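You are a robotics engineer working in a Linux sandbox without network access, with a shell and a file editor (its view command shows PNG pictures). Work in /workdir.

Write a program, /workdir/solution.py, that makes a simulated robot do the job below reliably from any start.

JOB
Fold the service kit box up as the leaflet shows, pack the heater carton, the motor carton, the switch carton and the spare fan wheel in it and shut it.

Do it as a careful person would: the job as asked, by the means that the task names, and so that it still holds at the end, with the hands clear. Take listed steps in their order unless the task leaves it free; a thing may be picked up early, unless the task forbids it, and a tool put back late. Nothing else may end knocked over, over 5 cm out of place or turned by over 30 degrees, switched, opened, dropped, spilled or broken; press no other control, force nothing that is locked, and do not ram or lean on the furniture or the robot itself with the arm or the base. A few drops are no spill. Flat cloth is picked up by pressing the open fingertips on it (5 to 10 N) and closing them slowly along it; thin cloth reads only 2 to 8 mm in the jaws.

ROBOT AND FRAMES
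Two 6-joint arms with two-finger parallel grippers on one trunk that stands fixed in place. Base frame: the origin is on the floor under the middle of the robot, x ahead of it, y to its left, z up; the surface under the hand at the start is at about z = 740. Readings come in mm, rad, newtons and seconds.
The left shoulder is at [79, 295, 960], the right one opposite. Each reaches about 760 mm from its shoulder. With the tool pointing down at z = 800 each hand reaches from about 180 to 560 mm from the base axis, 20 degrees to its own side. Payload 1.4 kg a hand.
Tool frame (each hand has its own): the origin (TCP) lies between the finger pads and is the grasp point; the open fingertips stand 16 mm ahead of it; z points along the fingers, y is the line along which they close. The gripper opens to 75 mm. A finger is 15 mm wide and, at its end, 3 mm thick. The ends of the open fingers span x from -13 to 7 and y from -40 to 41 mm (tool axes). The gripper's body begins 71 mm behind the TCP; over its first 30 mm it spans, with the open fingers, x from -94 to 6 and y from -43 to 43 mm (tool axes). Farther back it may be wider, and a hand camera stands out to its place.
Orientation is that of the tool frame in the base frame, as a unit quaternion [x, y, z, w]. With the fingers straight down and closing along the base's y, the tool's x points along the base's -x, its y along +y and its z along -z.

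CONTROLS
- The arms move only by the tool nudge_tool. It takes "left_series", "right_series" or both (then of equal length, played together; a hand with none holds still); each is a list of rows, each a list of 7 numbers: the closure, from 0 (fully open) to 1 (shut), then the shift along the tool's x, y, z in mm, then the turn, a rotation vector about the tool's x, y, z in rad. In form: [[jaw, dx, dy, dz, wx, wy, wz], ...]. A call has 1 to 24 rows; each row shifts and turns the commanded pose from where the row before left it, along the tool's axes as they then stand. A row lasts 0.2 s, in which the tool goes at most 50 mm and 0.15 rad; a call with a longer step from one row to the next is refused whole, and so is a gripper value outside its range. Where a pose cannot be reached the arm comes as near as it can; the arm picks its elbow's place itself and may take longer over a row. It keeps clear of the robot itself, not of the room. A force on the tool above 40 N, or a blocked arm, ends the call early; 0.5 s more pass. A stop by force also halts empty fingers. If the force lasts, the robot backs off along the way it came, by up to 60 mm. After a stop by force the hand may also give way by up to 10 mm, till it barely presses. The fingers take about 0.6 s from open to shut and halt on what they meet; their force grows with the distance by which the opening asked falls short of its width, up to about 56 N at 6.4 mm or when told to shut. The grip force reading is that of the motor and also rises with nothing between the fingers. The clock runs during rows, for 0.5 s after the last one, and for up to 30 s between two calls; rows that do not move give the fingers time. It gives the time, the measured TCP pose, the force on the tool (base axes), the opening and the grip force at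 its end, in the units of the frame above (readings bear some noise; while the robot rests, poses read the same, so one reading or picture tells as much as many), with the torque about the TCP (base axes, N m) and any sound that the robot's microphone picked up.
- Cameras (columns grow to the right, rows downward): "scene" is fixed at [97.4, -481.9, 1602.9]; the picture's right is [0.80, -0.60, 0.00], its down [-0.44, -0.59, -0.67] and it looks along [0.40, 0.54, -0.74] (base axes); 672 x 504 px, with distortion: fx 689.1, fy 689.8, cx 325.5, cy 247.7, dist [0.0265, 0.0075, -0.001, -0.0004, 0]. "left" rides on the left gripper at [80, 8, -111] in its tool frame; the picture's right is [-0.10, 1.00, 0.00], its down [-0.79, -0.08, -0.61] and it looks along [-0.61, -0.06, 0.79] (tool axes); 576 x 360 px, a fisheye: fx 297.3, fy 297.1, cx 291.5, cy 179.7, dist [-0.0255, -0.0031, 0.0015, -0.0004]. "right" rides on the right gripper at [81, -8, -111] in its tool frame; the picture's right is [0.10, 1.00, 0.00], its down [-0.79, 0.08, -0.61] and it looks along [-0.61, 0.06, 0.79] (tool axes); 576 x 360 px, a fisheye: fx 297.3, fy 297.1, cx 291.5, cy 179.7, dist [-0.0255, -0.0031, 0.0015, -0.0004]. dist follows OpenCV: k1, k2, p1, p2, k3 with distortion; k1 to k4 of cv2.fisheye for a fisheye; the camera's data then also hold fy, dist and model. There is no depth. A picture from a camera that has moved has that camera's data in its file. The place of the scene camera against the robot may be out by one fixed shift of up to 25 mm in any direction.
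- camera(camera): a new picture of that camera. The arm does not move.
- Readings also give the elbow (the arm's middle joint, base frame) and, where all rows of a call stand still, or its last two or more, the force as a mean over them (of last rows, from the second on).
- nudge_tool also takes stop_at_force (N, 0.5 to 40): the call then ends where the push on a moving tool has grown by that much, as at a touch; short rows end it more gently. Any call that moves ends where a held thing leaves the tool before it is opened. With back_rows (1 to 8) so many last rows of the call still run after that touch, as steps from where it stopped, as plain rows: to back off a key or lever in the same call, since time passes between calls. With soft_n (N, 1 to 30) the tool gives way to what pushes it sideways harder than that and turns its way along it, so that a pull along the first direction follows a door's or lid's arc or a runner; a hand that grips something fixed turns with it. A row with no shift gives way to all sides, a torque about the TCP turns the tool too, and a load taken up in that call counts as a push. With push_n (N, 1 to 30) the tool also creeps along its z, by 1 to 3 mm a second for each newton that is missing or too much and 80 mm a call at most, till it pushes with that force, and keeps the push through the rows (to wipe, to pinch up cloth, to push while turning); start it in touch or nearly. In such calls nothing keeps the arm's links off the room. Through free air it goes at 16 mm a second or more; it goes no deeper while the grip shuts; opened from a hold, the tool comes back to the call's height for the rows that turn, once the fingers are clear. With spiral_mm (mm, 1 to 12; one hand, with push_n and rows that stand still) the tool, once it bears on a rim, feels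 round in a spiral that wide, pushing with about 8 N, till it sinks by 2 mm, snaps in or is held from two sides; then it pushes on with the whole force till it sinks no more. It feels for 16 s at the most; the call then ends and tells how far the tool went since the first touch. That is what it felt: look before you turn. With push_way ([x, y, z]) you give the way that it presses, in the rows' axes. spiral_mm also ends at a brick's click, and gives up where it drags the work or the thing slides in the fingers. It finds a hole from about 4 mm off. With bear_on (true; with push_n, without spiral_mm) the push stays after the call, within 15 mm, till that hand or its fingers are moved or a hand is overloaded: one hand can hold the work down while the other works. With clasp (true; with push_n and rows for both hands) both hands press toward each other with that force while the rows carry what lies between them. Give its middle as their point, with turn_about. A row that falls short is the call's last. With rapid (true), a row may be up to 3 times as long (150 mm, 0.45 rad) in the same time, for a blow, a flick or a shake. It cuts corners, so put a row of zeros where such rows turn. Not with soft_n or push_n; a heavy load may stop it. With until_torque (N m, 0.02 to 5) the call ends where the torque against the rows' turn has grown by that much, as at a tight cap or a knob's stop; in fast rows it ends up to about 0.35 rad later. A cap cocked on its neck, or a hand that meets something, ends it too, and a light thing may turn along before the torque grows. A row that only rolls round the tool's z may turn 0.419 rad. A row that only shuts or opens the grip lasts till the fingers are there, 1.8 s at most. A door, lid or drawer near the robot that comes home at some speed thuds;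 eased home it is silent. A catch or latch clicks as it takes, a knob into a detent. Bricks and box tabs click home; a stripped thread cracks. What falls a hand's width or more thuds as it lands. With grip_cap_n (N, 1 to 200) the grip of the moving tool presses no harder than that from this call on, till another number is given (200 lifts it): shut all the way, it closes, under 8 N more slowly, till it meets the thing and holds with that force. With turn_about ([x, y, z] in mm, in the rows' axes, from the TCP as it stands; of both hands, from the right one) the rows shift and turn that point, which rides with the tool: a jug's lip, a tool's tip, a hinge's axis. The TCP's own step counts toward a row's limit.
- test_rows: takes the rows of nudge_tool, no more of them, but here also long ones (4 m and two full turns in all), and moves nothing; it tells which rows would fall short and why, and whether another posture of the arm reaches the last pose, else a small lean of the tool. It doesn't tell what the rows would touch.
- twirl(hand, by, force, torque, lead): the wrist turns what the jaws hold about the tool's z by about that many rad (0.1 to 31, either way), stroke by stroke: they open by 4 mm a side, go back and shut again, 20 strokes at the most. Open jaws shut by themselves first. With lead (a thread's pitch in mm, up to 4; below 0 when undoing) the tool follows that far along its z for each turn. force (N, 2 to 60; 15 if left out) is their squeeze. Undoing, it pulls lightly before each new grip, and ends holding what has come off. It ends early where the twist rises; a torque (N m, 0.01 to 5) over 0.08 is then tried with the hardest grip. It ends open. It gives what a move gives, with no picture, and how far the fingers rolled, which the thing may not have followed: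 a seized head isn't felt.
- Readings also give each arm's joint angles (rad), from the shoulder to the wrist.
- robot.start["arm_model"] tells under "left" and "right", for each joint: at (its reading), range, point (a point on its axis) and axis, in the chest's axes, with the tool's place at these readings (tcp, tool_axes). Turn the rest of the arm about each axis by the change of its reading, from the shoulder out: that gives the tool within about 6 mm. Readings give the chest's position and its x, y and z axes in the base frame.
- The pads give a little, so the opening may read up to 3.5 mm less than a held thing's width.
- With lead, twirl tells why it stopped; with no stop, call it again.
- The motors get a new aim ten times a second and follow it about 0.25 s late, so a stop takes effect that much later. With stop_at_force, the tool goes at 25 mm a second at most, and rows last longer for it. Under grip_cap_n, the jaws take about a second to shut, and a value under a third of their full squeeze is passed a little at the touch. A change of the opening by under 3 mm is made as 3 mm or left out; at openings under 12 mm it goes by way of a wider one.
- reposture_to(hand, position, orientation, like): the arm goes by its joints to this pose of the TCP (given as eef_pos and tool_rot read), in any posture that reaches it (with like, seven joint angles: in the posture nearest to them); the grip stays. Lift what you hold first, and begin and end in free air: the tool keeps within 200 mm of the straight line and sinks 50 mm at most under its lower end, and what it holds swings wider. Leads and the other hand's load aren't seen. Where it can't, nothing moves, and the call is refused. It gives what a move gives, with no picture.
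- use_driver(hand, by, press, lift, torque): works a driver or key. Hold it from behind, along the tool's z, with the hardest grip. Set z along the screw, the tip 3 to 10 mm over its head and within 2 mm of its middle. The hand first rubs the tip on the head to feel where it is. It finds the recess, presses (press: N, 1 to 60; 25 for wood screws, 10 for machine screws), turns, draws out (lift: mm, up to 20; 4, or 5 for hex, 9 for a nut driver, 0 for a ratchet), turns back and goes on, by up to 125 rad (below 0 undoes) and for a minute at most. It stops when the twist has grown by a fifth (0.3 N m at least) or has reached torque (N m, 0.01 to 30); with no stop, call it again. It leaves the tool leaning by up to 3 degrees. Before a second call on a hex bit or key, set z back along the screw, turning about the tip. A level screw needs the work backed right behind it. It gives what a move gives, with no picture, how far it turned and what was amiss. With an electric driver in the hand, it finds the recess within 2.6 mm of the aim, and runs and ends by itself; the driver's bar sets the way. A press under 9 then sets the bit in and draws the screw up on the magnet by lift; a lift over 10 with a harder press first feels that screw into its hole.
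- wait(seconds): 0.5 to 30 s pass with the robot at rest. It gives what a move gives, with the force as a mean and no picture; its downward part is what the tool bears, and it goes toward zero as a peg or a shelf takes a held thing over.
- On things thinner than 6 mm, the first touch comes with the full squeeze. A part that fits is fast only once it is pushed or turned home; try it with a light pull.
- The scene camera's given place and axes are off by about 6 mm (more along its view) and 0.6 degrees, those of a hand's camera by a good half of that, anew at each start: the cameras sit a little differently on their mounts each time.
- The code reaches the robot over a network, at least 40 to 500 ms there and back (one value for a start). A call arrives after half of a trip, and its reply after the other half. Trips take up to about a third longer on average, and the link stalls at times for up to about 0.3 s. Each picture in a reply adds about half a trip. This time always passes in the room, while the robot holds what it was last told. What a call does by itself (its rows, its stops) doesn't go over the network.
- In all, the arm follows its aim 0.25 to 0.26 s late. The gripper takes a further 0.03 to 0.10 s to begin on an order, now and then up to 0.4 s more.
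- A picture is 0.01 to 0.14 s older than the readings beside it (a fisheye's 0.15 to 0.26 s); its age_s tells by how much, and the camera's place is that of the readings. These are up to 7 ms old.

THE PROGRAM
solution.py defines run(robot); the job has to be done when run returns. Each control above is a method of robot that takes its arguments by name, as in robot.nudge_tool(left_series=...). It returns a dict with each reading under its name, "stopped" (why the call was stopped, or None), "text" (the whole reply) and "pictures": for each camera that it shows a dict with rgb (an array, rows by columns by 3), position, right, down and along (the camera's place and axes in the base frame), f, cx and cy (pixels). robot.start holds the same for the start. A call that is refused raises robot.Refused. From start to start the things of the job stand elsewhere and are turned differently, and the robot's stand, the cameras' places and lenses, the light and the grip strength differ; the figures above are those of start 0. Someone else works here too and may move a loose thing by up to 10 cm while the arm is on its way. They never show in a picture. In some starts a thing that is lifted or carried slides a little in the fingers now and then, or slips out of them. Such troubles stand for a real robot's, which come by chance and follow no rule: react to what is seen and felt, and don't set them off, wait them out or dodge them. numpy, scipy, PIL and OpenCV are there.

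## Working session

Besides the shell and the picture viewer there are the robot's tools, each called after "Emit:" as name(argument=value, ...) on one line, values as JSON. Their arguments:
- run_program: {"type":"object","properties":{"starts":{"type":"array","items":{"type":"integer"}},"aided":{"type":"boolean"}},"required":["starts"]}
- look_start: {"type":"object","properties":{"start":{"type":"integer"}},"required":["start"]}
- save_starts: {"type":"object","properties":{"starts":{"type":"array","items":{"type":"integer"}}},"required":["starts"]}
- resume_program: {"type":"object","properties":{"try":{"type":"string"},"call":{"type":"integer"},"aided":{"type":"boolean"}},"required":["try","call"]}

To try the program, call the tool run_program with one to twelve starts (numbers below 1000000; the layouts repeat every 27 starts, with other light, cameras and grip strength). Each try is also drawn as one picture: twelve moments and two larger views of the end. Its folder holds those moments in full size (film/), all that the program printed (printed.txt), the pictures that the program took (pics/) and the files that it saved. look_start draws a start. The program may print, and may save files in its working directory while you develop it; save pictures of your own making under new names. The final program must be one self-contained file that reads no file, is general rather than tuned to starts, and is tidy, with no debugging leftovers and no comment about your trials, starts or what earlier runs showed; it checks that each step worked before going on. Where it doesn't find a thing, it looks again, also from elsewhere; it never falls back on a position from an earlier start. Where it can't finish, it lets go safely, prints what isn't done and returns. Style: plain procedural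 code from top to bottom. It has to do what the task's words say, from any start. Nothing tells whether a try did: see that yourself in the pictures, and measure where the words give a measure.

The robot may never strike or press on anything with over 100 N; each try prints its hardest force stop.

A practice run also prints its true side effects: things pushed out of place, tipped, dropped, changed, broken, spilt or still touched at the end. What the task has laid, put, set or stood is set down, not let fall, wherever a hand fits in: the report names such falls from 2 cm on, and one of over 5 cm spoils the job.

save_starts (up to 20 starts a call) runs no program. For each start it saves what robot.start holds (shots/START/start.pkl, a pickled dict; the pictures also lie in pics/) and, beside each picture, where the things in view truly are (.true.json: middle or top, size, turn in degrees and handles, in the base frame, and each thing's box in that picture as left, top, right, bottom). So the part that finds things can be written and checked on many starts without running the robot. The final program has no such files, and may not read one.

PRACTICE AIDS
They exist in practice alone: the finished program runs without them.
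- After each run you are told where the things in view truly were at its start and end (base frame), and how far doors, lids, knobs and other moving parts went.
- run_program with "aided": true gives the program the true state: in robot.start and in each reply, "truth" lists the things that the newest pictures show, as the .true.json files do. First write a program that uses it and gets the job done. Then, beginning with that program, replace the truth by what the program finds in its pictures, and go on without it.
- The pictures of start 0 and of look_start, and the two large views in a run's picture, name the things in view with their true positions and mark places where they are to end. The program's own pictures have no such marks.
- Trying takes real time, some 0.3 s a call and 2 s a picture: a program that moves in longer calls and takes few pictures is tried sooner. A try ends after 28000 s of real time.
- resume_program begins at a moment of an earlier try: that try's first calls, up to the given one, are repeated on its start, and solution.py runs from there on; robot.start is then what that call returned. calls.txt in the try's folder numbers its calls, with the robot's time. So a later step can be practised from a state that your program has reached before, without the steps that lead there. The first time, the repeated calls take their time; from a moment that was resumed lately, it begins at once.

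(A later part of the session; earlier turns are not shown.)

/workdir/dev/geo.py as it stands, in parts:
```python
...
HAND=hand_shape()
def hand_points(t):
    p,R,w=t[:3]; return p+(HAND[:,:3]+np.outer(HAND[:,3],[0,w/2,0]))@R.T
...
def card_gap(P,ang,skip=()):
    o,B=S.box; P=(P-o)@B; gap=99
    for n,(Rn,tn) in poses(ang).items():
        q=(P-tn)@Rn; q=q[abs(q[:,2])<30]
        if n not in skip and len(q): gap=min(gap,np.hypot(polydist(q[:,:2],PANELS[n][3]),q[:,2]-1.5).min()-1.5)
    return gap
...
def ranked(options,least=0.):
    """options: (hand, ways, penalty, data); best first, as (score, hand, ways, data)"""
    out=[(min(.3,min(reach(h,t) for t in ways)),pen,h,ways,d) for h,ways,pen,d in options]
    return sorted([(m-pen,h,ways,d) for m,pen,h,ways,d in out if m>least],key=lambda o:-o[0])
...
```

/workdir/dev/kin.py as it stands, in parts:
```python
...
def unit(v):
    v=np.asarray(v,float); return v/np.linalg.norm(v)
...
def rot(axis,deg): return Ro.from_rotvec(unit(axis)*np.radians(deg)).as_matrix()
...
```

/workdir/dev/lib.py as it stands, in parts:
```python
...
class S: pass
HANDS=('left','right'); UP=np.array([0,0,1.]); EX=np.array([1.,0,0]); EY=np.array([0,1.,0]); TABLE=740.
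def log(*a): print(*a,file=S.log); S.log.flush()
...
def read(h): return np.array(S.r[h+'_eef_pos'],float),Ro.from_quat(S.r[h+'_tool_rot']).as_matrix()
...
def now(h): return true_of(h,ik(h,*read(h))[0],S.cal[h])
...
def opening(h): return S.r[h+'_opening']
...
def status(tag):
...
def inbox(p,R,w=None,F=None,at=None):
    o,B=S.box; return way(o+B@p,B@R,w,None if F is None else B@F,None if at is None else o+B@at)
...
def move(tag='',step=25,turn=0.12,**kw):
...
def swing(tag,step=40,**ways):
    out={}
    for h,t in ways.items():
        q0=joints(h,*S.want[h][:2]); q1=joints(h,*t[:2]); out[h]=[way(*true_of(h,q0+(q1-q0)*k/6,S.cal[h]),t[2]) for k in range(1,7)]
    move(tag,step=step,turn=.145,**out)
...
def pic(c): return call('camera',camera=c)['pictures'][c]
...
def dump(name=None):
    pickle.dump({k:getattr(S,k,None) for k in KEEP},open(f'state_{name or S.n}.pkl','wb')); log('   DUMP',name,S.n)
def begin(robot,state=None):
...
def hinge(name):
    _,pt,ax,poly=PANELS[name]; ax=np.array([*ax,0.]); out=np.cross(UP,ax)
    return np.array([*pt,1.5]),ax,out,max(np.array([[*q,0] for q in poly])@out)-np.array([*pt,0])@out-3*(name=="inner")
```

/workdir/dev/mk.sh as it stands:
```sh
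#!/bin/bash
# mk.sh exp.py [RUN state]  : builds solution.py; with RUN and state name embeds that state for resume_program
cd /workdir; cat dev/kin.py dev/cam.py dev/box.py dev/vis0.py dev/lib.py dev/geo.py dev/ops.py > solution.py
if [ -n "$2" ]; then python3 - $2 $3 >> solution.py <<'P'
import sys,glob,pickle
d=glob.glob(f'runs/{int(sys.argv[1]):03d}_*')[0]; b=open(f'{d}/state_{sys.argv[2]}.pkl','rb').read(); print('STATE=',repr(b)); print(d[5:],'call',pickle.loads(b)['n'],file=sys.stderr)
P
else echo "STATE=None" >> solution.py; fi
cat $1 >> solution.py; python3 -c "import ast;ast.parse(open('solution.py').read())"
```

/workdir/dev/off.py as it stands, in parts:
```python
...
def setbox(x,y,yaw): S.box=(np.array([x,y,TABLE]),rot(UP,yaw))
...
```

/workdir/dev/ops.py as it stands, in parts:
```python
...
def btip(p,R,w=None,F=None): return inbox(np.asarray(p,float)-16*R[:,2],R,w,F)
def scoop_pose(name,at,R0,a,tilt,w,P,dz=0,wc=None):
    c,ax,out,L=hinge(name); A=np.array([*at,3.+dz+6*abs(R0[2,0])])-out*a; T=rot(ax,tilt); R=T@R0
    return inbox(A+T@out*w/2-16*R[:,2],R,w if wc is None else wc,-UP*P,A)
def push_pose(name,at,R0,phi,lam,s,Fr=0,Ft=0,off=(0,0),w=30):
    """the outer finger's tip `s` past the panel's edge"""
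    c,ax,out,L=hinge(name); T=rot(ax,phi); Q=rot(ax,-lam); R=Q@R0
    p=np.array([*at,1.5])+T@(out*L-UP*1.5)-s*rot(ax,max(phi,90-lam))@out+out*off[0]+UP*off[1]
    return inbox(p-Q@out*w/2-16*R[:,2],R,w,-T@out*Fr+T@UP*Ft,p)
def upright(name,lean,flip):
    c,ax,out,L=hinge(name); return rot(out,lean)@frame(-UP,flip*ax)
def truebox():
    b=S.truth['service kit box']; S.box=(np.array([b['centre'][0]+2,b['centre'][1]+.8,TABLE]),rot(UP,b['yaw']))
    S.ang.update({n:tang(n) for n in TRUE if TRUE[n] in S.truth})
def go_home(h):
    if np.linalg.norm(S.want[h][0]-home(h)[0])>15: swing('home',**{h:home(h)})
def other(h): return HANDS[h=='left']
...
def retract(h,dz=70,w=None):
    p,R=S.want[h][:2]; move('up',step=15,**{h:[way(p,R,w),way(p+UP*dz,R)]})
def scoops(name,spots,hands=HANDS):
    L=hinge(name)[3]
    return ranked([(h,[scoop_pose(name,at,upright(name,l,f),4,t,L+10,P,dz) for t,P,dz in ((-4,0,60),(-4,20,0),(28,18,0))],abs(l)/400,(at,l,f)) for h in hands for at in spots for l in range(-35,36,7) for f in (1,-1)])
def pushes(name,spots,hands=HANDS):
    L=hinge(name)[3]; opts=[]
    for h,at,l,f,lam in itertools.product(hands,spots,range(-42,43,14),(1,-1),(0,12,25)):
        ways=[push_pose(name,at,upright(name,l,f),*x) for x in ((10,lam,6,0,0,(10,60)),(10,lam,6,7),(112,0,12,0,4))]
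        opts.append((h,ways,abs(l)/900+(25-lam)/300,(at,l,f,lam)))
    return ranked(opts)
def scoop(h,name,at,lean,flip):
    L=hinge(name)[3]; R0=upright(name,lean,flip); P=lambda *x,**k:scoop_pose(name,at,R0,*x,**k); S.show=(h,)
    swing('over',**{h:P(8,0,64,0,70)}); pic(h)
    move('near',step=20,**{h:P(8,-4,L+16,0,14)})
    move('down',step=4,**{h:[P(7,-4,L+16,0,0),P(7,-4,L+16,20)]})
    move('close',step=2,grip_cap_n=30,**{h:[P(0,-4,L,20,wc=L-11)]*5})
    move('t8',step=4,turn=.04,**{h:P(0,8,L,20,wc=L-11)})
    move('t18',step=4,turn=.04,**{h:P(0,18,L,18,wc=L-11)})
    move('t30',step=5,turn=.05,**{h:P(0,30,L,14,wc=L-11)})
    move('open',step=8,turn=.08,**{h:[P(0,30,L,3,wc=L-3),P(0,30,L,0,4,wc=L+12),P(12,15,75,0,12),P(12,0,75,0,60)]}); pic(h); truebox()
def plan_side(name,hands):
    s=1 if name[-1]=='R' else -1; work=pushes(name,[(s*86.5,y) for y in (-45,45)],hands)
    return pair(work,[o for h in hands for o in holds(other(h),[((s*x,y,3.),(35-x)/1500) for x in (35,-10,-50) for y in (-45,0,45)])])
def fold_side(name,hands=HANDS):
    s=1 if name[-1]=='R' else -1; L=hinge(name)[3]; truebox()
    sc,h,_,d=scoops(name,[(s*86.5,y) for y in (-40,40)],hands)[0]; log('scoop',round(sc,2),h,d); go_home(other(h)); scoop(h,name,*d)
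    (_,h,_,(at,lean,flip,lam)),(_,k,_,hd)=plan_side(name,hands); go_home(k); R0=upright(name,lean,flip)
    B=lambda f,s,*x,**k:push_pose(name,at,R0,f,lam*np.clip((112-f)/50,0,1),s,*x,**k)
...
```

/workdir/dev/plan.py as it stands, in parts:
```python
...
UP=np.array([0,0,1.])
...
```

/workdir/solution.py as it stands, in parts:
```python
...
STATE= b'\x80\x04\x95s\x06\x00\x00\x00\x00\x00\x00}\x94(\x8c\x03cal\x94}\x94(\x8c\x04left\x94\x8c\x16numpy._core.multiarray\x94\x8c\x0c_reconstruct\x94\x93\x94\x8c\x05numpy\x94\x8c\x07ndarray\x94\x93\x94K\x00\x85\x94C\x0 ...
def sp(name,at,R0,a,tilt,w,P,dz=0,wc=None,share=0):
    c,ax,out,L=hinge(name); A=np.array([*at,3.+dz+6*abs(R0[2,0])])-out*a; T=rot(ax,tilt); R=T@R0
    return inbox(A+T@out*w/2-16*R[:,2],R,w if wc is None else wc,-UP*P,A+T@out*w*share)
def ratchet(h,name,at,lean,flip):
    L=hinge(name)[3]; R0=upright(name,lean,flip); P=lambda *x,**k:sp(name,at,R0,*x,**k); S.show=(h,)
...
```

```bash
cd /workdir; cat runs/030*/log.txt | grep -v -e ' near '
```

```text
=== scoop sideR 0.3 left ((86.5, -30), 0, 1)
#32 over l:[109,-30,74] e[-1,0,1] F[-4,2,0] o65 g0 | 411 39 742 y177 t0 
#34 down l:[112,-29,1] e[2,0,-1] F[0,0,20] o65 g0 |  
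#35 close l:[114,-30,0] e[4,0,-1] F[1,0,18] o47 g9 |  
#36 t6 l:[114,-30,4] e[4,0,-1] F[3,0,18] o45 g13 |  rs=8
#37 t28 l:[110,-29,14] e[2,1,0] F[4,-2,18] o45 g12 | 411 39 741 y177 t0 rs=30
#38  l:[110,-29,14] e[2,1,0] F[4,-2,18] o45 g12 |  
#39 back l:[120,-30,1] e[5,0,-1] F[0,2,18] o56 g0 | 411 39 742 y177 t0 rs=7
#41 close l:[116,-30,0] e[7,0,-1] F[1,2,19] o45 g16 | 410 39 742 y178 t0 
#42 tilt l:[110,-29,14] e[4,1,1] F[3,0,18] o45 g18 | 410 39 741 y178 t0 rs=36
#43  l:[110,-29,14] e[4,1,1] F[3,0,18] o45 g18 |  
#44 back l:[120,-32,1] e[5,-2,-1] F[0,2,19] o56 g0 | 410 39 742 y178 t0 rs=10
#46 close l:[116,-32,1] e[9,-1,-1] F[1,0,21] o46 g17 | 409 39 742 y178 t0 rs=9
#47 tilt l:[111,-31,15] e[4,-1,1] F[3,-1,18] o45 g18 | 409 39 741 y178 t0 rs=39
#48  l:[111,-31,15] e[4,-1,1] F[3,-1,18] o45 g18 |  
#49 back l:[122,-32,1] e[7,-2,-1] F[-1,1,17] o57 g0 | 409 39 742 y178 t0 rs=12
#51 close l:[117,-32,1] e[9,-2,-1] F[3,-1,20] o45 g16 | 408 39 742 y178 t0 rs=11
#52 tilt l:[112,-32,15] e[5,-2,1] F[3,0,18] o44 g18 | 408 39 741 y178 t0 rs=41
#53  l:[112,-32,15] e[5,-2,1] F[3,0,18] o44 g18 |  
#54 back l:[121,-32,1] e[6,-2,-1] F[-1,0,18] o56 g0 | 409 39 742 y178 t0 rs=16
#56 close l:[116,-32,1] e[9,-2,-1] F[1,0,19] o45 g16 | 408 39 742 y178 t0 rs=15
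#57 tilt l:[111,-32,15] e[4,-2,1] F[2,-2,18] o44 g16 | 408 39 741 y178 t0 rs=46
#58  l:[111,-32,15] e[4,-2,1] F[2,-2,18] o44 g16 |  
#59 back l:[122,-31,1] e[7,-1,-1] F[0,0,20] o57 g0 | 408 39 742 y178 t0 rs=20
#61 close l:[116,-32,1] e[9,-2,-1] F[2,0,21] o44 g18 | 407 39 742 y178 t0 
#62 tilt l:[111,-32,14] e[5,-2,1] F[5,-2,18] o43 g17 | 407 39 741 y178 t0 rs=51
#63  l:[111,-32,14] e[5,-2,1] F[5,-2,18] o43 g17 |  
#64 back l:[122,-32,1] e[7,-2,-1] F[-1,1,19] o57 g0 | 407 39 742 y178 t0 rs=20
#66 close l:[117,-32,1] e[11,-2,-1] F[1,0,20] o44 g17 | 406 39 742 y178 t0 rs=19
#67 tilt l:[112,-32,14] e[6,-2,1] F[2,0,17] o43 g16 | 406 39 741 y178 t0 rs=50
#68  l:[112,-32,14] e[6,-2,1] F[2,0,17] o43 g16 |  
#69 over l:[112,-33,16] e[22,-3,11] F[3,-1,13] o40 g15 |  rs=51
#70  l:[112,-33,16] e[22,-3,11] F[3,-1,13] o40 g15 |  
#71 open l:[90,-32,75] e[2,-1,-3] F[1,0,-4] o31 g0 | 435 37 742 y177 t0 rs=26
=== scoop wingL 0.05 right ((-82, 196), 7, 1)
#73 home l:[152,-284,177] e[0,0,3] F[-3,0,1] o75 g0 |  
#74 over r:[-99,198,76] e[2,2,3] F[8,3,-1] o57 g0 |  
#76 down r:[-97,195,0] e[3,-1,-3] F[2,1,19] o56 g0 |  
#77 close r:[-100,195,0] e[1,-1,-3] F[2,0,18] o39 g11 |  llw=1
#78 t6 r:[-100,194,3] e[2,-2,-3] F[-3,-1,19] o37 g14 |  llw=10
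#79 t28 r:[-94,195,8] e[5,-1,-5] F[-5,-1,15] o36 g10 |  llw=31
#80  r:[-94,195,8] e[5,-1,-5] F[-5,-1,15] o36 g10 |  
#81 back r:[-105,199,0] e[1,3,-3] F[5,2,17] o48 g0 | 435 37 742 y176 t0 llw=5
#83 close r:[-100,199,0] e[0,3,-3] F[-2,-1,19] o38 g17 |  
#84 tilt r:[-94,199,8] e[5,3,-5] F[-2,-2,16] o36 g18 |  llw=36
#85  r:[-94,199,8] e[5,3,-5] F[-2,-2,16] o36 g18 |  
#86 back r:[-104,199,0] e[2,3,-3] F[5,2,17] o48 g0 |  llw=11
#88 close r:[-99,198,0] e[-1,1,-3] F[-2,0,18] o37 g18 |  
#89 tilt r:[-93,198,8] e[5,2,-5] F[-2,-1,16] o37 g16 |  llw=42
#90  r:[-93,198,8] e[5,2,-5] F[-2,-1,16] o37 g16 |  
#91 back r:[-104,199,0] e[2,3,-3] F[3,2,15] o48 g0 |  llw=15
#93 close r:[-99,197,0] e[0,1,-3] F[0,0,19] o37 g16 |  
#94 tilt r:[-93,198,8] e[5,2,-4] F[0,0,16] o36 g17 |  llw=46
#95  r:[-93,198,8] e[5,2,-4] F[0,0,16] o36 g17 |  
#96 back r:[-103,199,0] e[3,2,-3] F[3,1,15] o48 g0 |  llw=20
#98 close r:[-97,198,0] e[1,2,-3] F[1,0,19] o37 g16 |  
#99 tilt r:[-92,198,8] e[6,2,-4] F[-2,-1,17] o35 g17 |  llw=52
#100  r:[-92,198,8] e[6,2,-4] F[-2,-1,17] o35 g17 |  
#101 back r:[-103,198,0] e[3,2,-3] F[5,2,16] o48 g0 |  llw=25
#103 close r:[-97,198,0] e[1,2,-3] F[0,-1,19] o36 g16 |  llw=26
#104 tilt r:[-91,197,7] e[7,1,-5] F[-2,-2,17] o34 g16 |  llw=58
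#105  r:[-91,197,7] e[7,1,-5] F[-2,-2,17] o34 g16 |  
#106 back r:[-102,198,0] e[4,2,-3] F[3,1,17] o48 g0 |  llw=28
#108 close r:[-96,197,0] e[1,1,-3] F[-2,-2,19] o35 g17 |  llw=29
#109 tilt r:[-91,198,7] e[6,2,-4] F[-1,-2,17] o32 g16 |  llw=63
#110  r:[-91,198,7] e[6,2,-4] F[-1,-2,17] o32 g16 |  
#111 over r:[-89,195,14] e[-5,-1,9] F[2,1,14] o20 g15 |  llw=73
#112  r:[-89,195,14] e[-5,-1,9] F[2,1,14] o20 g15 |  
#113 open r:[-80,197,75] e[4,1,-4] F[3,2,-2] o30 g0 | 425 37 742 y175 t0 llw=51
=== scoop flap 0.3 right ((0, 246), 0, 1)
#115 over r:[3,264,74] e[3,-1,1] F[-2,-1,-1] o57 g0 |  
#117 down r:[4,267,-1] e[3,3,-2] F[1,-2,18] o57 g0 |  
#118 close r:[4,268,-1] e[4,3,-3] F[3,1,17] o39 g9 | 425 37 742 y176 t0 lf=1
#119 t6 r:[4,268,3] e[4,2,-2] F[3,3,19] o37 g16 |  lf=9
#120 t28 r:[3,264,11] e[3,0,-1] F[2,3,18] o37 g16 |  lf=30
#121  r:[3,264,11] e[3,0,-1] F[2,3,18] o37 g16 |  
#122 back r:[3,274,0] e[3,4,-2] F[0,0,14] o48 g0 |  lf=7
#124 close r:[4,269,-1] e[4,4,-3] F[2,1,18] o38 g17 | 425 36 742 y175 t0 lf=6
#125 tilt r:[3,264,11] e[3,1,-1] F[2,2,18] o38 g18 |  lf=36
#126  r:[3,264,11] e[3,1,-1] F[2,2,18] o38 g18 |  
#127 back r:[3,274,-1] e[3,3,-2] F[-3,1,15] o48 g0 |  lf=10
#129 close r:[4,268,-1] e[4,5,-3] F[-1,1,19] o38 g17 |  lf=10
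#130 tilt r:[3,264,11] e[3,1,-1] F[3,3,17] o37 g16 |  lf=40
#131  r:[3,264,11] e[3,1,-1] F[3,3,17] o37 g16 |  
#132 back r:[3,274,-1] e[3,4,-2] F[-2,0,17] o48 g0 |  lf=13
#134 close r:[4,268,-1] e[4,5,-3] F[-1,1,17] o38 g17 | 426 36 742 y175 t0 lf=12
#135 tilt r:[3,264,11] e[3,1,-1] F[2,0,17] o37 g17 |  lf=43
#136  r:[3,264,11] e[3,1,-1] F[2,0,17] o37 g17 |  
#137 back r:[3,274,0] e[3,3,-2] F[-2,0,16] o48 g0 |  lf=15
#139 close r:[4,268,-1] e[3,6,-3] F[1,2,18] o37 g17 | 426 35 742 y175 t0 lf=14
#140 tilt r:[3,264,11] e[3,2,-1] F[1,2,17] o36 g16 |  lf=44
#141  r:[3,264,11] e[3,2,-1] F[1,2,17] o36 g16 |  
#142 back r:[3,275,0] e[3,5,-2] F[-2,1,18] o48 g0 |  lf=16
#144 close r:[3,268,-1] e[3,6,-3] F[0,1,18] o37 g15 |  lf=15
#145 tilt r:[2,264,11] e[2,2,0] F[0,2,18] o36 g17 |  lf=46
#146  r:[2,264,11] e[2,2,0] F[0,2,18] o36 g17 |  
#147 back r:[2,275,0] e[3,5,-2] F[-1,0,16] o48 g0 |  lf=18
#149 close r:[3,268,0] e[3,6,-2] F[1,3,19] o37 g16 | 427 35 742 y175 t0 
#150 tilt r:[2,264,11] e[2,2,-1] F[1,2,18] o36 g17 |  lf=49
#151  r:[2,264,11] e[2,2,-1] F[1,2,18] o36 g17 |  
#152 over r:[3,264,14] e[3,16,10] F[4,5,14] o30 g14 |  lf=51
#153  r:[3,264,14] e[3,16,10] F[4,5,14] o30 g14 |  
#154 open r:[3,249,76] e[3,1,-2] F[1,1,0] o30 g0 | 424 57 742 y176 t0 lf=26
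   DUMP scooped 155
```

```bash
cd /workdir
python3 - <<'P'
import re
s=open('dev/ops.py').read()
a=s.index('def scoop_pose'); b=s.index('def push_pose')
s=s[:a]+'''def scoop_pose(name,at,R0,a,tilt,w,P=0,dz=0,wc=None,share=0):
    c,ax,out,L=hinge(name); A=np.array([*at,3.+dz+6*abs(R0[2,0])])-out*a; T=rot(ax,tilt); R=T@R0
    return inbox(A+T@out*w/2-16*R[:,2],R,w if wc is None else wc,P*unit(-UP+.45*R[:,2]*(tilt>10)),A+T@out*w*share)
'''+s[b:]
s=s[:s.index('def scoops')]+'''def scoops(name,spots,hands=HANDS):
    L=hinge(name)[3]; opts=[]
    for h,at,l,f,top in itertools.product(hands,spots,range(-30,31,6),(1,-1),(48,42,36)):
        ways=[scoop_pose(name,at,upright(name,l,f),*x) for x in ((10,-3,L+17,0,60),(0,-3,L,20),(0,top,L,16))]
        opts.append((h,ways,abs(l)/400+(48-top)/120,(at,l,f,top)))
    return [o for o in ranked(opts)[:60] if min(card_gap(hand_points(t)[HAND[:,2]<-25],S.ang,(name,)) for t in o[2])>6]
def tilt_now(h,name):
    c,ax,out,L=hinge(name); y=S.box[1].T@now(h)[1][:,1]; y*=np.sign(y@out); return np.degrees(np.arctan2(y[2],y@out))
def ratchet(h,name,at,lean,flip,top,goal):
    c,ax,out,L=hinge(name); R0=upright(name,lean,flip); P=lambda *x,**k:scoop_pose(name,at,R0,*x,**k); S.show=(h,)
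    swing('over',**{h:P(10,0,L+17,0,70)})
    move('near',step=20,**{h:P(10,-3,L+17,0,14)})
    move('down',step=4,**{h:[P(10,-3,L+17),P(10,-3,L+17,20,share=.35)]})
    move('close',step=2,grip_cap_n=200,**{h:[P(10-k*2,-3,L+10-k*2,20,wc=L+9-k*3,share=.35) for k in range(5)]})
    move('first',step=4,turn=.04,**{h:[P(0,6,L,20,wc=L-6),P(0,25,L,19,wc=L-6),P(0,top,L,16,wc=L-6)]}); pic(h); status('')
    w=L; wc=L-6; t=top; phi=top
    for k in range(7):
        if phi>goal-3: break
        move('back',step=8,turn=.08,**{h:[P(0,t-20,w,14,wc=wc),P(0,t-20,w+10,12),P(0,-3,min(w+12,L+8),14,share=.2)]}); pic(h); status('')
        move('close',step=4,grip_cap_n=20,**{h:[P(0,-3,w*.8,18,wc=0)]*6}); w=opening(h); wc=0
        d=np.degrees(np.arccos(np.clip((w+1.5)/np.hypot(L,3),0,1))+np.arctan2(3,L)); t=min(top,goal-d); log('    d',round(d),'t',round(tilt_now(h,name)))
        move('tilt',step=5,turn=.05,**{h:P(0,t,w,16,wc=0)}); w=opening(h); pic(h); status('')
        d=np.degrees(np.arccos(np.clip((w+1.5)/np.hypot(L,3),0,1))+np.arctan2(3,L)); phi=d+tilt_now(h,name); log('    phi',round(phi),'t',round(tilt_now(h,name)))
    move('ease',step=8,turn=.06,**{h:[P(0,t-22,w,8,wc=wc),P(0,t-22,w,3,wc=w+3)]})
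    move('out',step=8,turn=.08,**{h:[P(0,t-22,w,0,6,wc=w+20),P(0,0,2,0,20,wc=40),P(0,0,2,0,80,wc=40)]}); pic(h); truebox(); status('')
'''
open('dev/ops.py','w').write(s)
P
cat > dev/e1.py <<'E'
def run(robot):
    begin(robot,STATE)
    for name,spots in (('sideR',[(86.5,-35),(86.5,0),(86.5,35)]),('sideL',[(-86.5,-35),(-86.5,0),(-86.5,35)])):
        truebox(); sc,h,_,d=scoops(name,spots)[0]; log('=== scoop',name,round(sc,2),h,d); go_home(other(h)); ratchet(h,name,*d,114)
        dump(name)
E
dev/mk.sh dev/e1.py 17 flat; cat dev/off.py; python3 - <<'P'
exec(open('/workdir/dev/off.py').read())
for pose in ((411,39,177),(390,55,200),(390,0,180)):
  setbox(*pose)
  for name,spots in (('sideR',[(86.5,-35),(86.5,0),(86.5,35)]),('sideL',[(-86.5,-35),(-86.5,0),(-86.5,35)]),('wingR',[(82,196)]),('wingL',[(-82,196)]),('flap',[(0,246),(40,246),(-40,246)])):
    o=scoops(name,spots); print(pose,name,[(round(x[0],2),x[1],x[3]) for x in o[:2]])
P
```

```text
import pickle,glob,sys
for f in ('kin','cam','box','vis0','lib','geo','ops'): exec(open(f'/workdir/dev/{f}.py').read())
S.cal={h:np.zeros(9) for h in HANDS}; S.ang={}
def setbox(x,y,yaw): S.box=(np.array([x,y,TABLE]),rot(UP,yaw))
def things(k):
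    t=json.load(open(f'/workdir/shots/{k}/pics/000_scene.true.json')); return {x['name']:x for x in t.get('things',t)}
(411, 39, 177) sideR [(0.15, 'left', ((86.5, -35), 18, 1, 36)), (0.15, 'left', ((86.5, 0), 18, 1, 36))]
(411, 39, 177) sideL [(0.07, 'left', ((-86.5, -35), -24, -1, 42)), (0.06, 'left', ((-86.5, -35), 0, 1, 42))]
(411, 39, 177) wingR [(np.float64(0.19), 'right', ((82, 196), -18, -1, 42)), (0.19, 'right', ((82, 196), -24, -1, 42))]
(411, 39, 177) wingL [(np.float64(0.29), 'right', ((-82, 196), 0, 1, 48)), (0.28, 'right', ((-82, 196), 6, 1, 48))]
(411, 39, 177) flap [(np.float64(0.29), 'right', ((40, 246), 0, 1, 48)), (np.float64(0.28), 'right', ((0, 246), 6, 1, 48))]
(390, 55, 200) sideR [(np.float64(0.26), 'left', ((86.5, -35), 6, 1, 48)), (np.float64(0.26), 'left', ((86.5, -35), 12, 1, 48))]
(390, 55, 200) sideL [(np.float64(0.29), 'left', ((-86.5, -35), 0, -1, 48)), (np.float64(0.28), 'left', ((-86.5, -35), -6, -1, 48))]
(390, 55, 200) wingR [(np.float64(-0.06), 'right', ((82, 196), 0, 1, 36)), (np.float64(-0.07), 'right', ((82, 196), -6, 1, 36))]
(390, 55, 200) wingL []
(390, 55, 200) flap [(np.float64(0.29), 'right', ((0, 246), 0, 1, 48)), (np.float64(0.29), 'right', ((40, 246), 0, 1, 48))]
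(390, 0, 180) sideR [(np.float64(0.2), 'left', ((86.5, -35), 18, 1, 42)), (np.float64(0.2), 'right', ((86.5, 35), -18, -1, 42))]
(390, 0, 180) sideL [(np.float64(0.15), 'right', ((-86.5, 35), 18, 1, 48)), (np.float64(0.15), 'left', ((-86.5, -35), -18, -1, 48))]
(390, 0, 180) wingR [(0.22, 'right', ((82, 196), -12, 1, 42)), (np.float64(0.22), 'right', ((82, 196), -6, 1, 42))]
(390, 0, 180) wingL [(np.float64(0.29), 'right', ((-82, 196), 0, 1, 48)), (0.28, 'right', ((-82, 196), -6, 1, 48))]
(390, 0, 180) flap [(np.float64(0.29), 'right', ((0, 246), 0, 1, 48)), (np.float64(0.29), 'right', ((40, 246), 0, 1, 48))]017_start5 call 31
```

Emit:
resume_program(try="017_start5", call=31, aided=true)

```text
start 5: the program crashed; ended at 142 s after 35 calls; force stops 0; side effects: svc box left side is still touched; picture: runs/031_start5/film.png
truly, at the start (base frame, mm): service kit box middle [423.0, 6.0, 741.0], turned 172.0 degrees; heater carton middle [442.0, 275.0, 753.0], turned 2.0 degrees; service kit box inside top [422.0, 4.0, 743.0], turned 172.0 degrees; motor carton middle [692.0, 149.0, 753.0], turned -20.0 degrees; switch carton middle [465.0, -357.0, 751.0], turned -180.0 degrees; spare fan wheel middle [513.0, -282.0, 748.0], turned -163.0 degrees; service kit box right side middle [312.0, 20.0, 741.0], turned to 0.0 degrees (shut 90.0, open 0.0); service kit box right front ear middle [325.0, 114.0, 741.0], turned to -0.0 degrees (shut 90.0, open 0.0); service kit box right lid wing middle [299.0, -165.0, 741.0], turned to 0.0 degrees (shut 90.0, open 0.0); service kit box right back ear middle [300.0, -72.0, 741.0], turned to 0.0 degrees (shut 90.0, open 0.0); service kit box lid middle [399.0, -175.0, 741.0], turned to -0.0 degrees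 (shut 90.0, open 0.0); service kit box back wall middle [410.0, -87.0, 741.0], turned to -0.0 degrees (shut 90.0, open 0.0); service kit box front wall middle [435.0, 99.0, 741.0], turned to -0.0 degrees (shut 90.0, open 0.0); service kit box wall top middle [439.0, 126.0, 741.0], turned to -0.0 degrees (shut 90.0, open 0.0); service kit box lid flap middle [388.0, -258.0, 741.0], turned to 0.0 degrees (shut 90.0, open 0.0); service kit box inner wall middle [442.0, 153.0, 741.0], turned to -0.0 degrees (shut 90.0, open 0.0)
truly, at the end (base frame, mm): service kit box middle [419.0, 34.0, 742.0], turned 177.0 degrees; heater carton middle [442.0, 275.0, 753.0], turned 2.0 degrees; service kit box inside top [419.0, 32.0, 743.0], turned 177.0 degrees; motor carton middle [692.0, 149.0, 753.0], turned -20.0 degrees; switch carton middle [465.0, -357.0, 751.0], turned -180.0 degrees; spare fan wheel middle [513.0, -282.0, 748.0], turned -163.0 degrees; service kit box left side middle [528.0, 28.0, 751.0], turned to 21.3 degrees (shut 90.0, open 0.0); service kit box left front ear middle [533.0, 123.0, 750.0], turned to 0.1 degrees (shut 90.0, open 0.0); service kit box front wall middle [424.0, 127.0, 742.0], turned to 0.7 degrees (shut 90.0, open 0.0); service kit box wall top middle [425.0, 155.0, 742.0], turned to -0.0 degrees (shut 90.0, open 0.0); service kit box left back ear middle [523.0, -65.0, 751.0], turned to 0.0 degrees (shut 90.0, open 0.0); service kit box inner wall middle [427.0, 183.0, 742.0], turned to -0.0 degrees (shut 90.0, open 0.0); service kit box back wall middle [414.0, -60.0, 742.0], turned to -0.3 degrees (shut 90.0, open 0.0); service kit box right side middle [308.0, 40.0, 747.0], turned to 12.1 degrees (shut 90.0, open 0.0); service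 kit box right front ear middle [314.0, 135.0, 747.0], turned to 0.2 degrees (shut 90.0, open 0.0); service kit box left lid wing middle [509.0, -157.0, 742.0], turned to 1.4 degrees (shut 90.0, open 0.0)
truly, parts that move: service kit box right side turns from 90 (shut) to 0 (open) degrees: 0 at the start, 0 to 40.6 on the way, 12.1 at the end; service kit box right front ear turns from 90 (shut) to 0 (open) degrees: -0 at the start, -0 to 0.4 on the way, 0.2 at the end; service kit box right lid wing turns from 90 (shut) to 0 (open) degrees: 0 at the start, 0 to 1 on the way, 1 at the end; service kit box right back ear turns from 90 (shut) to 0 (open) degrees: 0 at the start, 0 to 0 on the way, 0 at the end; service kit box lid turns from 90 (shut) to 0 (open) degrees: -0 at the start, -0 to -0 on the way, -0 at the end; service kit box back wall turns from 90 (shut) to 0 (open) degrees: -0 at the start, -0.3 to 3.3 on the way, -0.3 at the end; service kit box front wall turns from 90 (shut) to 0 (open) degrees: -0 at the start, -0 to 2.2 on the way, 0.7 at the end; service kit box wall top turns from 90 (shut) to 0 (open) degrees: -0 at the start, -0 to -0 on the way, -0 at the end
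Traceback (most recent call last):
  File "solution.py", line 420, in run
    truebox(); sc,h,_,d=scoops(name,spots)[0]; log('=== scoop',name,round(sc,2),h,d); go_home(other(h)); ratchet(h,name,*d,114)
                                                                                                         ~~~~~~~^^^^^^^^^^^^^^^
  File "solution.py", line 412, in ratchet
    move('tilt',step=5,turn=.05,**{h:P(0,t,w,16,wc=0)}); w=opening(h); pic(h); status('')
    ~~~~^^^^^^^^^^^^^^^^^^^^^^^^^^^^^^^^^^^^^^^^^^^^^^^
  File "solution.py", line 226, in move
    status(tag); dump(); raise RuntimeError('stopped')
                         ^^^^^^^^^^^^^^^^^^^^^^^^^^^^^
RuntimeError: stopped
```

```bash
cd /workdir; cat runs/031*/log.txt | grep -v -e ' near ' | awk '{ if ($2 ~ /^[lr]:/) {sub(/.*\|/,"        |"); print} else print }'
```

```text
=== scoop sideR 0.15 left ((86.5, -35), 18, 1, 36)
#32 over l:[107,-36,74] e[-2,-1,-1] F[-1,0,0] o65 g0 | 411 39 742 y177 t0 
#34 down l:[115,-40,1] e[5,-5,-2] F[-2,1,19] o65 g0 |  
#35 close l:[118,-40,1] e[8,-5,-3] F[0,0,17] o47 g7 | 409 40 742 y178 t0 
#36 first l:[111,-37,19] e[5,-2,0] F[-3,-1,14] o44 g14 | 409 40 741 y178 t0 rs=38
        |  
#38 back l:[125,-39,2] e[9,-4,-2] F[0,0,13] o58 g0 | 409 40 742 y178 t0 rs=7
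        |  
#40 close l:[121,-41,1] e[14,-5,-2] F[3,0,19] o42 g15 | 408 40 744 y178 t2 rs=5
    d 31 t 0
#41 tilt l:[113,-38,20] e[9,-3,3] F[4,-4,16] o41 g17 | 408 40 741 y178 t0 rs=41
        |  
    phi 70 t 37
#43 back l:[125,-40,2] e[11,-5,-2] F[0,1,14] o53 g0 | 407 40 749 y178 t5 rs=6 fwl=1 bwl=2
        |  
#45 close l:[122,-41,2] e[18,-5,-2] F[4,-2,20] o38 g16 | 407 40 748 y178 t4 
    d 38 t 1
#46 tilt l:[105,-37,5] e[3,-2,-11] F[0,-2,11] o0 g1 | 406 41 749 y178 t5 rs=5
        |  
    phi 127 t 36
#48 ease l:[104,-38,6] e[17,-3,1] F[1,0,4] o2 g0 | 407 41 742 y178 t0 rs=6 rlw=1
#49 out l:[89,-36,82] e[1,-1,-3] F[0,-1,-1] o40 g0 | 415 36 742 y176 t0 rs=12
        |  
   DUMP sideR 50
=== scoop sideL 0.06 left ((-86.5, -35), -24, 1, 48)
#51 over l:[-109,-35,77] e[1,0,2] F[11,-2,0] o66 g0 |  
#54 down l:[-106,-39,-3] e[3,-4,-7] F[3,0,19] o66 g0 | 415 37 741 y176 t0 
#55 close l:[-108,-41,-3] e[2,-5,-7] F[5,0,19] o46 g9 | 415 37 742 y177 t0 ls=1
#56 first l:[-99,-37,15] e[4,-2,-8] F[-1,-1,13] o44 g10 | 415 37 741 y177 t0 ls=49
        |  
#58 back l:[-117,-35,-1] e[-2,0,-5] F[6,1,13] o58 g0 | 416 36 742 y176 t0 ls=15
        |  
#60 close l:[-112,-35,0] e[-6,0,-4] F[-6,1,15] o41 g17 | 417 37 742 y176 t0 ls=16
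    d 33 t -1
#61 tilt l:[-99,-31,22] e[1,4,2] F[6,-3,14] o29 g16 | 418 36 741 y177 t0 ls=71
        | 418 36 742 y177 t0 
    phi 102 t 48
#63 back l:[-113,-38,-1] e[-6,-2,-5] F[2,0,12] o42 g0 | 417 35 759 y177 t12 ls=12 fwl=2 bwl=3 llw=1
        |  
#65 close l:[-103,-36,-1] e[-4,-1,-6] F[2,0,16] o0 g8 | 418 37 758 y177 t11 ls=11
    d 92 t -1
#66 tilt l:[-105,-31,9] e[-17,4,3] F[-1,-1,0] o0 g8 | 419 34 742 y177 t0 ls=22 fwl=1 STOP stopped in row 8 (left hand): the arm was blocked (hand on something outside); the commanded pose is now the measured one
   DUMP None 66
```

```bash
cd /workdir
python3 - <<'P'
s=open('dev/ops.py').read()
s=s[:s.index('def ratchet')]+'''def ratchet(h,name,at,lean,flip,top,goal):
    c,ax,out,L=hinge(name); R0=upright(name,lean,flip); P=lambda *x,**k:scoop_pose(name,at,R0,*x,**k); S.show=(h,)
    swing('over',**{h:P(10,0,L+17,0,70)})
    for k in range(8):
        f=S.ang.get(name,0); w=L*np.cos(np.radians(f+3))+3*np.sin(np.radians(f)); t=min(top,goal+25-f-3)
        if f>goal-4: break
        log('  stroke',round(f),round(t))
        move('down',step=5,**{h:[P(8,-3,w+17,0,8),P(8,-3,w+17),P(8,-3,w+17,20,share=.35)]})
        if f<10:
            wc=L-6; move('close',step=2,grip_cap_n=200,**{h:[P(8-k*2,-3,L+8-k*2,20,wc=L+9-k*3,share=.35) for k in range(5)]})
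        else:
            wc=0; move('close',step=4,grip_cap_n=15,**{h:[P(2,-3,w+2,19,wc=0,share=.2)]*6}); w=opening(h)
        move('tilt',step=4,turn=.045,**{h:[P(0,6,w,20,wc=wc),P(0,t*.55,w,19,wc=wc),P(0,t,w,16,wc=wc)]}); pic(h); status(''); w=opening(h)
        e=min(L+17,w+22)
        move('ease',step=8,turn=.07,**{h:[P(0,t-20,w,8,wc=wc),P(0,t-20,w,2,wc=w+4),P(5,t-22,e,0,6),P(8,0,e,0,14)]}); pic(h); truebox(); status('')
    retract(h,65)
'''
open('dev/ops.py','w').write(s)
P
sed -i 's/\*d,114/*d,90/' dev/e1.py; dev/mk.sh dev/e1.py 17 flat
cat > dev/lg.sh <<'E'
#!/bin/bash
cat /workdir/runs/$(ls /workdir/runs | tail -1)/log.txt | grep -v -e ' near ' -e ' home ' | awk '{ if ($2 ~ /^[lr]:/) {sub(/.*\|/,"        |"); if (length($0)>12) print} else print }'
E
chmod +x dev/lg.sh
```

```text
017_start5 call 31
```

Emit:
resume_program(try="017_start5", call=31, aided=true)

```text
start 5: the program ran to its end; ended at 349 s after 111 calls; force stops 0; side effects: none; picture: runs/032_start5/film.png
truly, at the start (base frame, mm): service kit box middle [423.0, 6.0, 741.0], turned 172.0 degrees; heater carton middle [442.0, 275.0, 753.0], turned 2.0 degrees; service kit box inside top [422.0, 4.0, 743.0], turned 172.0 degrees; motor carton middle [692.0, 149.0, 753.0], turned -20.0 degrees; switch carton middle [465.0, -357.0, 751.0], turned -180.0 degrees; spare fan wheel middle [513.0, -282.0, 748.0], turned -163.0 degrees; service kit box right side middle [312.0, 20.0, 741.0], turned to 0.0 degrees (shut 90.0, open 0.0); service kit box right front ear middle [325.0, 114.0, 741.0], turned to -0.0 degrees (shut 90.0, open 0.0); service kit box right lid wing middle [299.0, -165.0, 741.0], turned to 0.0 degrees (shut 90.0, open 0.0); service kit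 box right back ear middle [300.0, -72.0, 741.0], turned to 0.0 degrees (shut 90.0, open 0.0); service kit box lid middle [399.0, -175.0, 741.0], turned to -0.0 degrees (shut 90.0, open 0.0); service kit box back wall middle [410.0, -87.0, 741.0], turned to -0.0 degrees (shut 90.0, open 0.0); service kit box front wall middle [435.0, 99.0, 741.0], turned to -0.0 degrees (shut 90.0, open 0.0); service kit box wall top middle [439.0, 126.0, 741.0], turned to -0.0 degrees (shut 90.0, open 0.0); service kit box lid flap middle [388.0, -258.0, 741.0], turned to 0.0 degrees (shut 90.0, open 0.0); service kit box inner wall middle [442.0, 153.0, 741.0], turned to -0.0 degrees (shut 90.0, open 0.0)
truly, at the end (base frame, mm): service kit box middle [410.0, 24.0, 742.0], turned -169.0 degrees; heater carton middle [442.0, 275.0, 753.0], turned 2.0 degrees; service kit box inside top [410.0, 22.0, 743.0], turned -169.0 degrees; motor carton middle [692.0, 149.0, 753.0], turned -20.0 degrees; switch carton middle [465.0, -357.0, 751.0], turned -180.0 degrees; spare fan wheel middle [513.0, -282.0, 748.0], turned -163.0 degrees; service kit box left side middle [502.0, 41.0, 765.0], turned to 72.4 degrees (shut 90.0, open 0.0); service kit box left front ear middle [484.0, 134.0, 765.0], turned to 1.0 degrees (shut 90.0, open 0.0); service kit box front wall middle [393.0, 116.0, 742.0], turned to 0.0 degrees (shut 90.0, open 0.0); service kit box left back ear middle [519.0, -51.0, 765.0], turned to 0.0 degrees (shut 90.0, open 0.0); service kit box wall top middle [388.0, 144.0, 742.0], turned to -0.2 degrees (shut 90.0, open 0.0); service kit box inner wall middle [383.0, 171.0, 742.0], turned to 0.2 degrees (shut 90.0, open 0.0); service kit box back wall middle [427.0,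 -68.0, 742.0], turned to -0.0 degrees (shut 90.0, open 0.0); service kit box right side middle [315.0, 7.0, 764.0], turned to 67.6 degrees (shut 90.0, open 0.0); service kit box right front ear middle [298.0, 100.0, 764.0], turned to 0.0 degrees (shut 90.0, open 0.0); service kit box right back ear middle [333.0, -85.0, 764.0], turned to 0.0 degrees (shut 90.0, open 0.0)
truly, parts that move: service kit box right side turns from 90 (shut) to 0 (open) degrees: 0 at the start, 0 to 120.4 on the way, 67.6 at the end; service kit box right front ear turns from 90 (shut) to 0 (open) degrees: -0 at the start, -0 to -0 on the way, 0 at the end; service kit box right lid wing turns from 90 (shut) to 0 (open) degrees: 0 at the start, 0 to 0.2 on the way, 0.2 at the end; service kit box right back ear turns from 90 (shut) to 0 (open) degrees: 0 at the start, 0 to 0 on the way, 0 at the end; service kit box lid turns from 90 (shut) to 0 (open) degrees: -0 at the start, -0 to -0 on the way, -0 at the end; service kit box back wall turns from 90 (shut) to 0 (open) degrees: -0 at the start, -0.2 to -0 on the way, -0 at the end; service kit box front wall turns from 90 (shut) to 0 (open) degrees: -0 at the start, -0 to 0.6 on the way, 0 at the end; service kit box wall top turns from 90 (shut) to 0 (open) degrees: -0 at the start, -0.2 to -0 on the way, -0.2 at the end
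```

```bash
cd /workdir; dev/lg.sh
```

```text
=== scoop sideR 0.15 left ((86.5, -35), 18, 1, 36)
#32 over l:[107,-36,74] e[-2,-1,-1] F[2,-3,1] o65 g0 | 411 39 742 y177 t0 
  stroke 0 36
#34 down l:[115,-38,1] e[3,-3,-2] F[-2,1,18] o65 g0 |  
#35 close l:[117,-39,0] e[6,-4,-3] F[1,0,19] o47 g6 | 410 40 742 y178 t0 
#36 tilt l:[111,-36,19] e[4,-1,-1] F[2,-2,15] o44 g14 | 410 40 741 y178 t0 rs=37
#38 ease l:[111,-35,18] e[0,0,-1] F[-4,1,-3] o65 g0 | 411 39 742 y177 t0 rs=13
  stroke 13 36
#40 down l:[115,-39,1] e[4,-4,-2] F[-3,0,18] o65 g0 |  
#41 close l:[116,-40,0] e[7,-5,-3] F[0,1,16] o50 g10 | 408 40 742 y178 t0 
#42 tilt l:[111,-37,18] e[4,-2,-1] F[1,-2,15] o44 g10 | 408 40 741 y178 t0 rs=51
#44 ease l:[111,-35,17] e[0,0,-2] F[-2,1,-1] o66 g0 | 410 40 742 y177 t0 rs=22
  stroke 22 36
#46 down l:[114,-40,1] e[4,-5,-2] F[-2,2,18] o62 g0 |  
#47 close l:[116,-40,1] e[7,-5,-3] F[0,2,19] o44 g9 | 407 41 742 y178 t0 rs=23
#48 tilt l:[109,-37,18] e[5,-2,0] F[3,-4,15] o41 g14 | 407 41 741 y178 t0 rs=62
#50 ease l:[110,-36,18] e[0,-1,-1] F[-3,2,-1] o63 g0 | 411 40 742 y178 t0 rs=30
  stroke 30 36
#52 down l:[113,-41,1] e[5,-5,-3] F[-1,1,18] o60 g0 |  
#53 close l:[111,-41,0] e[5,-6,-3] F[0,0,19] o41 g6 | 408 41 742 y178 t0 rs=37
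#54 tilt l:[93,-38,7] e[-9,-2,-10] F[-2,2,13] o6 g20 | 407 40 741 y178 t0 rs=114
        | 407 40 742 y178 t0 
#56 ease l:[93,-37,17] e[0,-2,-2] F[-2,1,0] o28 g0 | 417 40 742 y178 t0 rs=61 lfe=1
  stroke 61 36
#58 down l:[105,-40,0] e[5,-5,-4] F[1,-1,19] o41 g1 |  
#59 close l:[96,-41,0] e[-2,-5,-4] F[3,-1,16] o19 g2 | 416 40 742 y178 t0 rs=70
#60 tilt l:[90,-38,6] e[-4,-2,-4] F[7,-4,17] o6 g19 | 416 40 741 y178 t0 rs=115
#62 ease l:[92,-36,18] e[-1,-1,-1] F[-3,1,-2] o28 g0 | 421 39 742 y177 t0 rs=64
  stroke 64 36
#64 down l:[104,-41,0] e[6,-6,-3] F[1,0,19] o39 g0 |  
#65 close l:[94,-40,0] e[-2,-5,-4] F[1,-1,16] o12 g2 | 420 40 742 y178 t0 rs=77
#66 tilt l:[90,-39,6] e[-1,-3,-2] F[1,-2,17] o6 g18 | 420 40 741 y178 t0 rs=116
#68 ease l:[92,-36,18] e[-1,-1,-1] F[-5,2,-2] o28 g0 | 425 39 742 y177 t0 rs=66
  stroke 66 36
#70 down l:[102,-41,0] e[5,-5,-4] F[1,0,19] o37 g0 |  
#71 close l:[92,-41,0] e[-3,-6,-4] F[0,0,15] o12 g1 | 424 39 742 y177 t0 rs=77
#72 tilt l:[88,-38,5] e[-3,-3,-3] F[7,-4,17] o4 g20 | 424 40 741 y177 t0 rs=118
#74 ease l:[91,-36,17] e[-1,-1,-2] F[-2,0,-2] o26 g0 | 429 39 742 y177 t0 rs=67
  stroke 67 36
#76 down l:[100,-41,0] e[4,-5,-4] F[-1,1,18] o36 g0 |  
#77 close l:[91,-40,0] e[-4,-5,-4] F[2,-1,16] o8 g11 | 428 40 742 y178 t0 rs=86
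#78 tilt l:[88,-37,5] e[-2,-1,-2] F[3,-1,16] o3 g23 | 428 39 741 y177 t0 rs=120
#80 ease l:[90,-36,17] e[-1,-1,-2] F[-2,1,-1] o26 g0 | 433 39 742 y177 t0 rs=69
#82 up l:[95,-37,81] e[0,-2,-3] F[-3,2,-2] o26 g0 |  
   DUMP sideR 82
=== scoop sideL 0.05 left ((-86.5, -35), -24, 1, 48)
#83 over l:[-110,-36,78] e[0,-1,3] F[-5,1,0] o66 g0 |  
  stroke 0 48
#85 down l:[-108,-42,-3] e[3,-6,-7] F[-1,0,18] o66 g0 |  
#86 close l:[-110,-42,-3] e[1,-6,-7] F[3,0,18] o47 g9 | 434 39 742 y177 t0 ls=1
#87 tilt l:[-101,-40,14] e[2,-5,-8] F[1,-1,14] o45 g12 | 434 39 741 y177 t0 ls=49
#89 ease l:[-112,-36,21] e[-1,-1,2] F[10,0,2] o66 g0 | 432 39 742 y177 t0 ls=19
  stroke 19 48
#92 down l:[-107,-41,-3] e[3,-5,-7] F[0,-1,18] o62 g0 | 432 39 741 y177 t0 
#93 close l:[-110,-40,-2] e[-1,-5,-6] F[-6,1,16] o44 g16 | 434 39 742 y177 t0 ls=21
#94 tilt l:[-98,-38,16] e[3,-2,-6] F[3,-2,13] o37 g12 | 435 39 742 y177 t0 ls=75
#96 ease l:[-108,-36,21] e[0,0,2] F[9,-1,2] o59 g0 | 429 38 742 y178 t0 ls=35
  stroke 35 48
#99 down l:[-103,-41,-3] e[3,-5,-7] F[0,1,19] o56 g0 | 429 38 741 y178 t0 
#100 close l:[-87,-39,-2] e[17,-4,-7] F[-2,0,19] o11 g4 | 431 39 742 y178 t0 ls=77
#102 tilt l:[-86,-42,1] e[3,-7,-7] F[-1,-2,18] o11 g18 | 432 40 741 y180 t0 ls=120 lfe=1
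#105 ease l:[-96,-37,21] e[0,-2,2] F[2,0,2] o33 g0 | 427 36 742 y-178 t0 ls=68 rs=68
  stroke 68 44
#108 down l:[-92,-41,-3] e[4,-6,-7] F[-2,1,19] o36 g0 | 427 36 741 y-178 t0 
#109 close l:[-81,-42,-2] e[13,-6,-7] F[4,0,18] o10 g16 | 428 36 741 y-179 t0 ls=90
#110 tilt l:[-81,-40,-1] e[8,-5,-10] F[-2,-1,15] o3 g19 | 427 36 742 y-178 t0 ls=127
#112 ease l:[-91,-37,21] e[0,-2,2] F[5,0,1] o26 g0 | 422 32 742 y-176 t0 ls=72
  stroke 72 40
#115 down l:[-89,-43,-3] e[5,-7,-8] F[1,0,19] o32 g0 |  
#116 close l:[-85,-43,-2] e[8,-7,-6] F[3,0,20] o3 g29 | 423 32 742 y-176 t0 ls=86
#117 tilt l:[-81,-42,-3] e[6,-7,-8] F[-3,-1,18] o6 g20 | 423 33 742 y-175 t0 lfe=2 ls=119
#119 ease l:[-93,-37,21] e[-1,-1,2] F[-1,2,-2] o28 g0 | 419 31 742 y-174 t0 ls=72 lfe=1
  stroke 72 40
#122 down l:[-89,-42,-3] e[6,-6,-8] F[3,-1,21] o31 g0 |  
#123 close l:[-82,-42,-2] e[11,-7,-7] F[-1,1,18] o9 g9 | 420 31 742 y-174 t0 ls=88
#124 tilt l:[-81,-42,-1] e[8,-7,-9] F[-6,-3,15] o7 g19 | 419 31 742 y-173 t0 lfe=2 ls=117
        | 419 31 741 y-173 t0 
#126 ease l:[-94,-36,21] e[-1,-1,2] F[5,-1,1] o30 g0 | 417 28 742 y-172 t0 ls=72
  stroke 72 40
#129 down l:[-91,-43,-4] e[4,-7,-8] F[-1,1,19] o33 g1 |  
#130 close l:[-82,-43,-2] e[11,-7,-7] F[-1,1,16] o8 g11 |  ls=90
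#131 tilt l:[-81,-41,-2] e[8,-6,-9] F[1,-1,14] o3 g26 | 417 29 741 y-173 t0 ls=125
#133 ease l:[-91,-36,21] e[0,-1,1] F[7,-2,2] o24 g0 | 412 25 742 y-171 t0 ls=72
  stroke 72 40
#136 down l:[-89,-44,-3] e[5,-8,-8] F[-1,1,19] o32 g1 | 412 26 742 y-171 t0 
#137 close l:[-82,-43,-2] e[10,-8,-7] F[-2,0,18] o7 g9 |  ls=88
#138 tilt l:[-82,-42,-1] e[6,-7,-8] F[-3,0,16] o6 g18 | 413 27 742 y-171 t0 lfe=2 ls=118
#140 ease l:[-94,-37,22] e[-1,-1,3] F[3,-1,1] o28 g0 | 410 24 742 y-169 t0 ls=72 lfe=1
#142 up l:[-94,-34,81] e[2,-2,-4] F[0,0,-1] o28 g0 |  
   DUMP sideL 142
```

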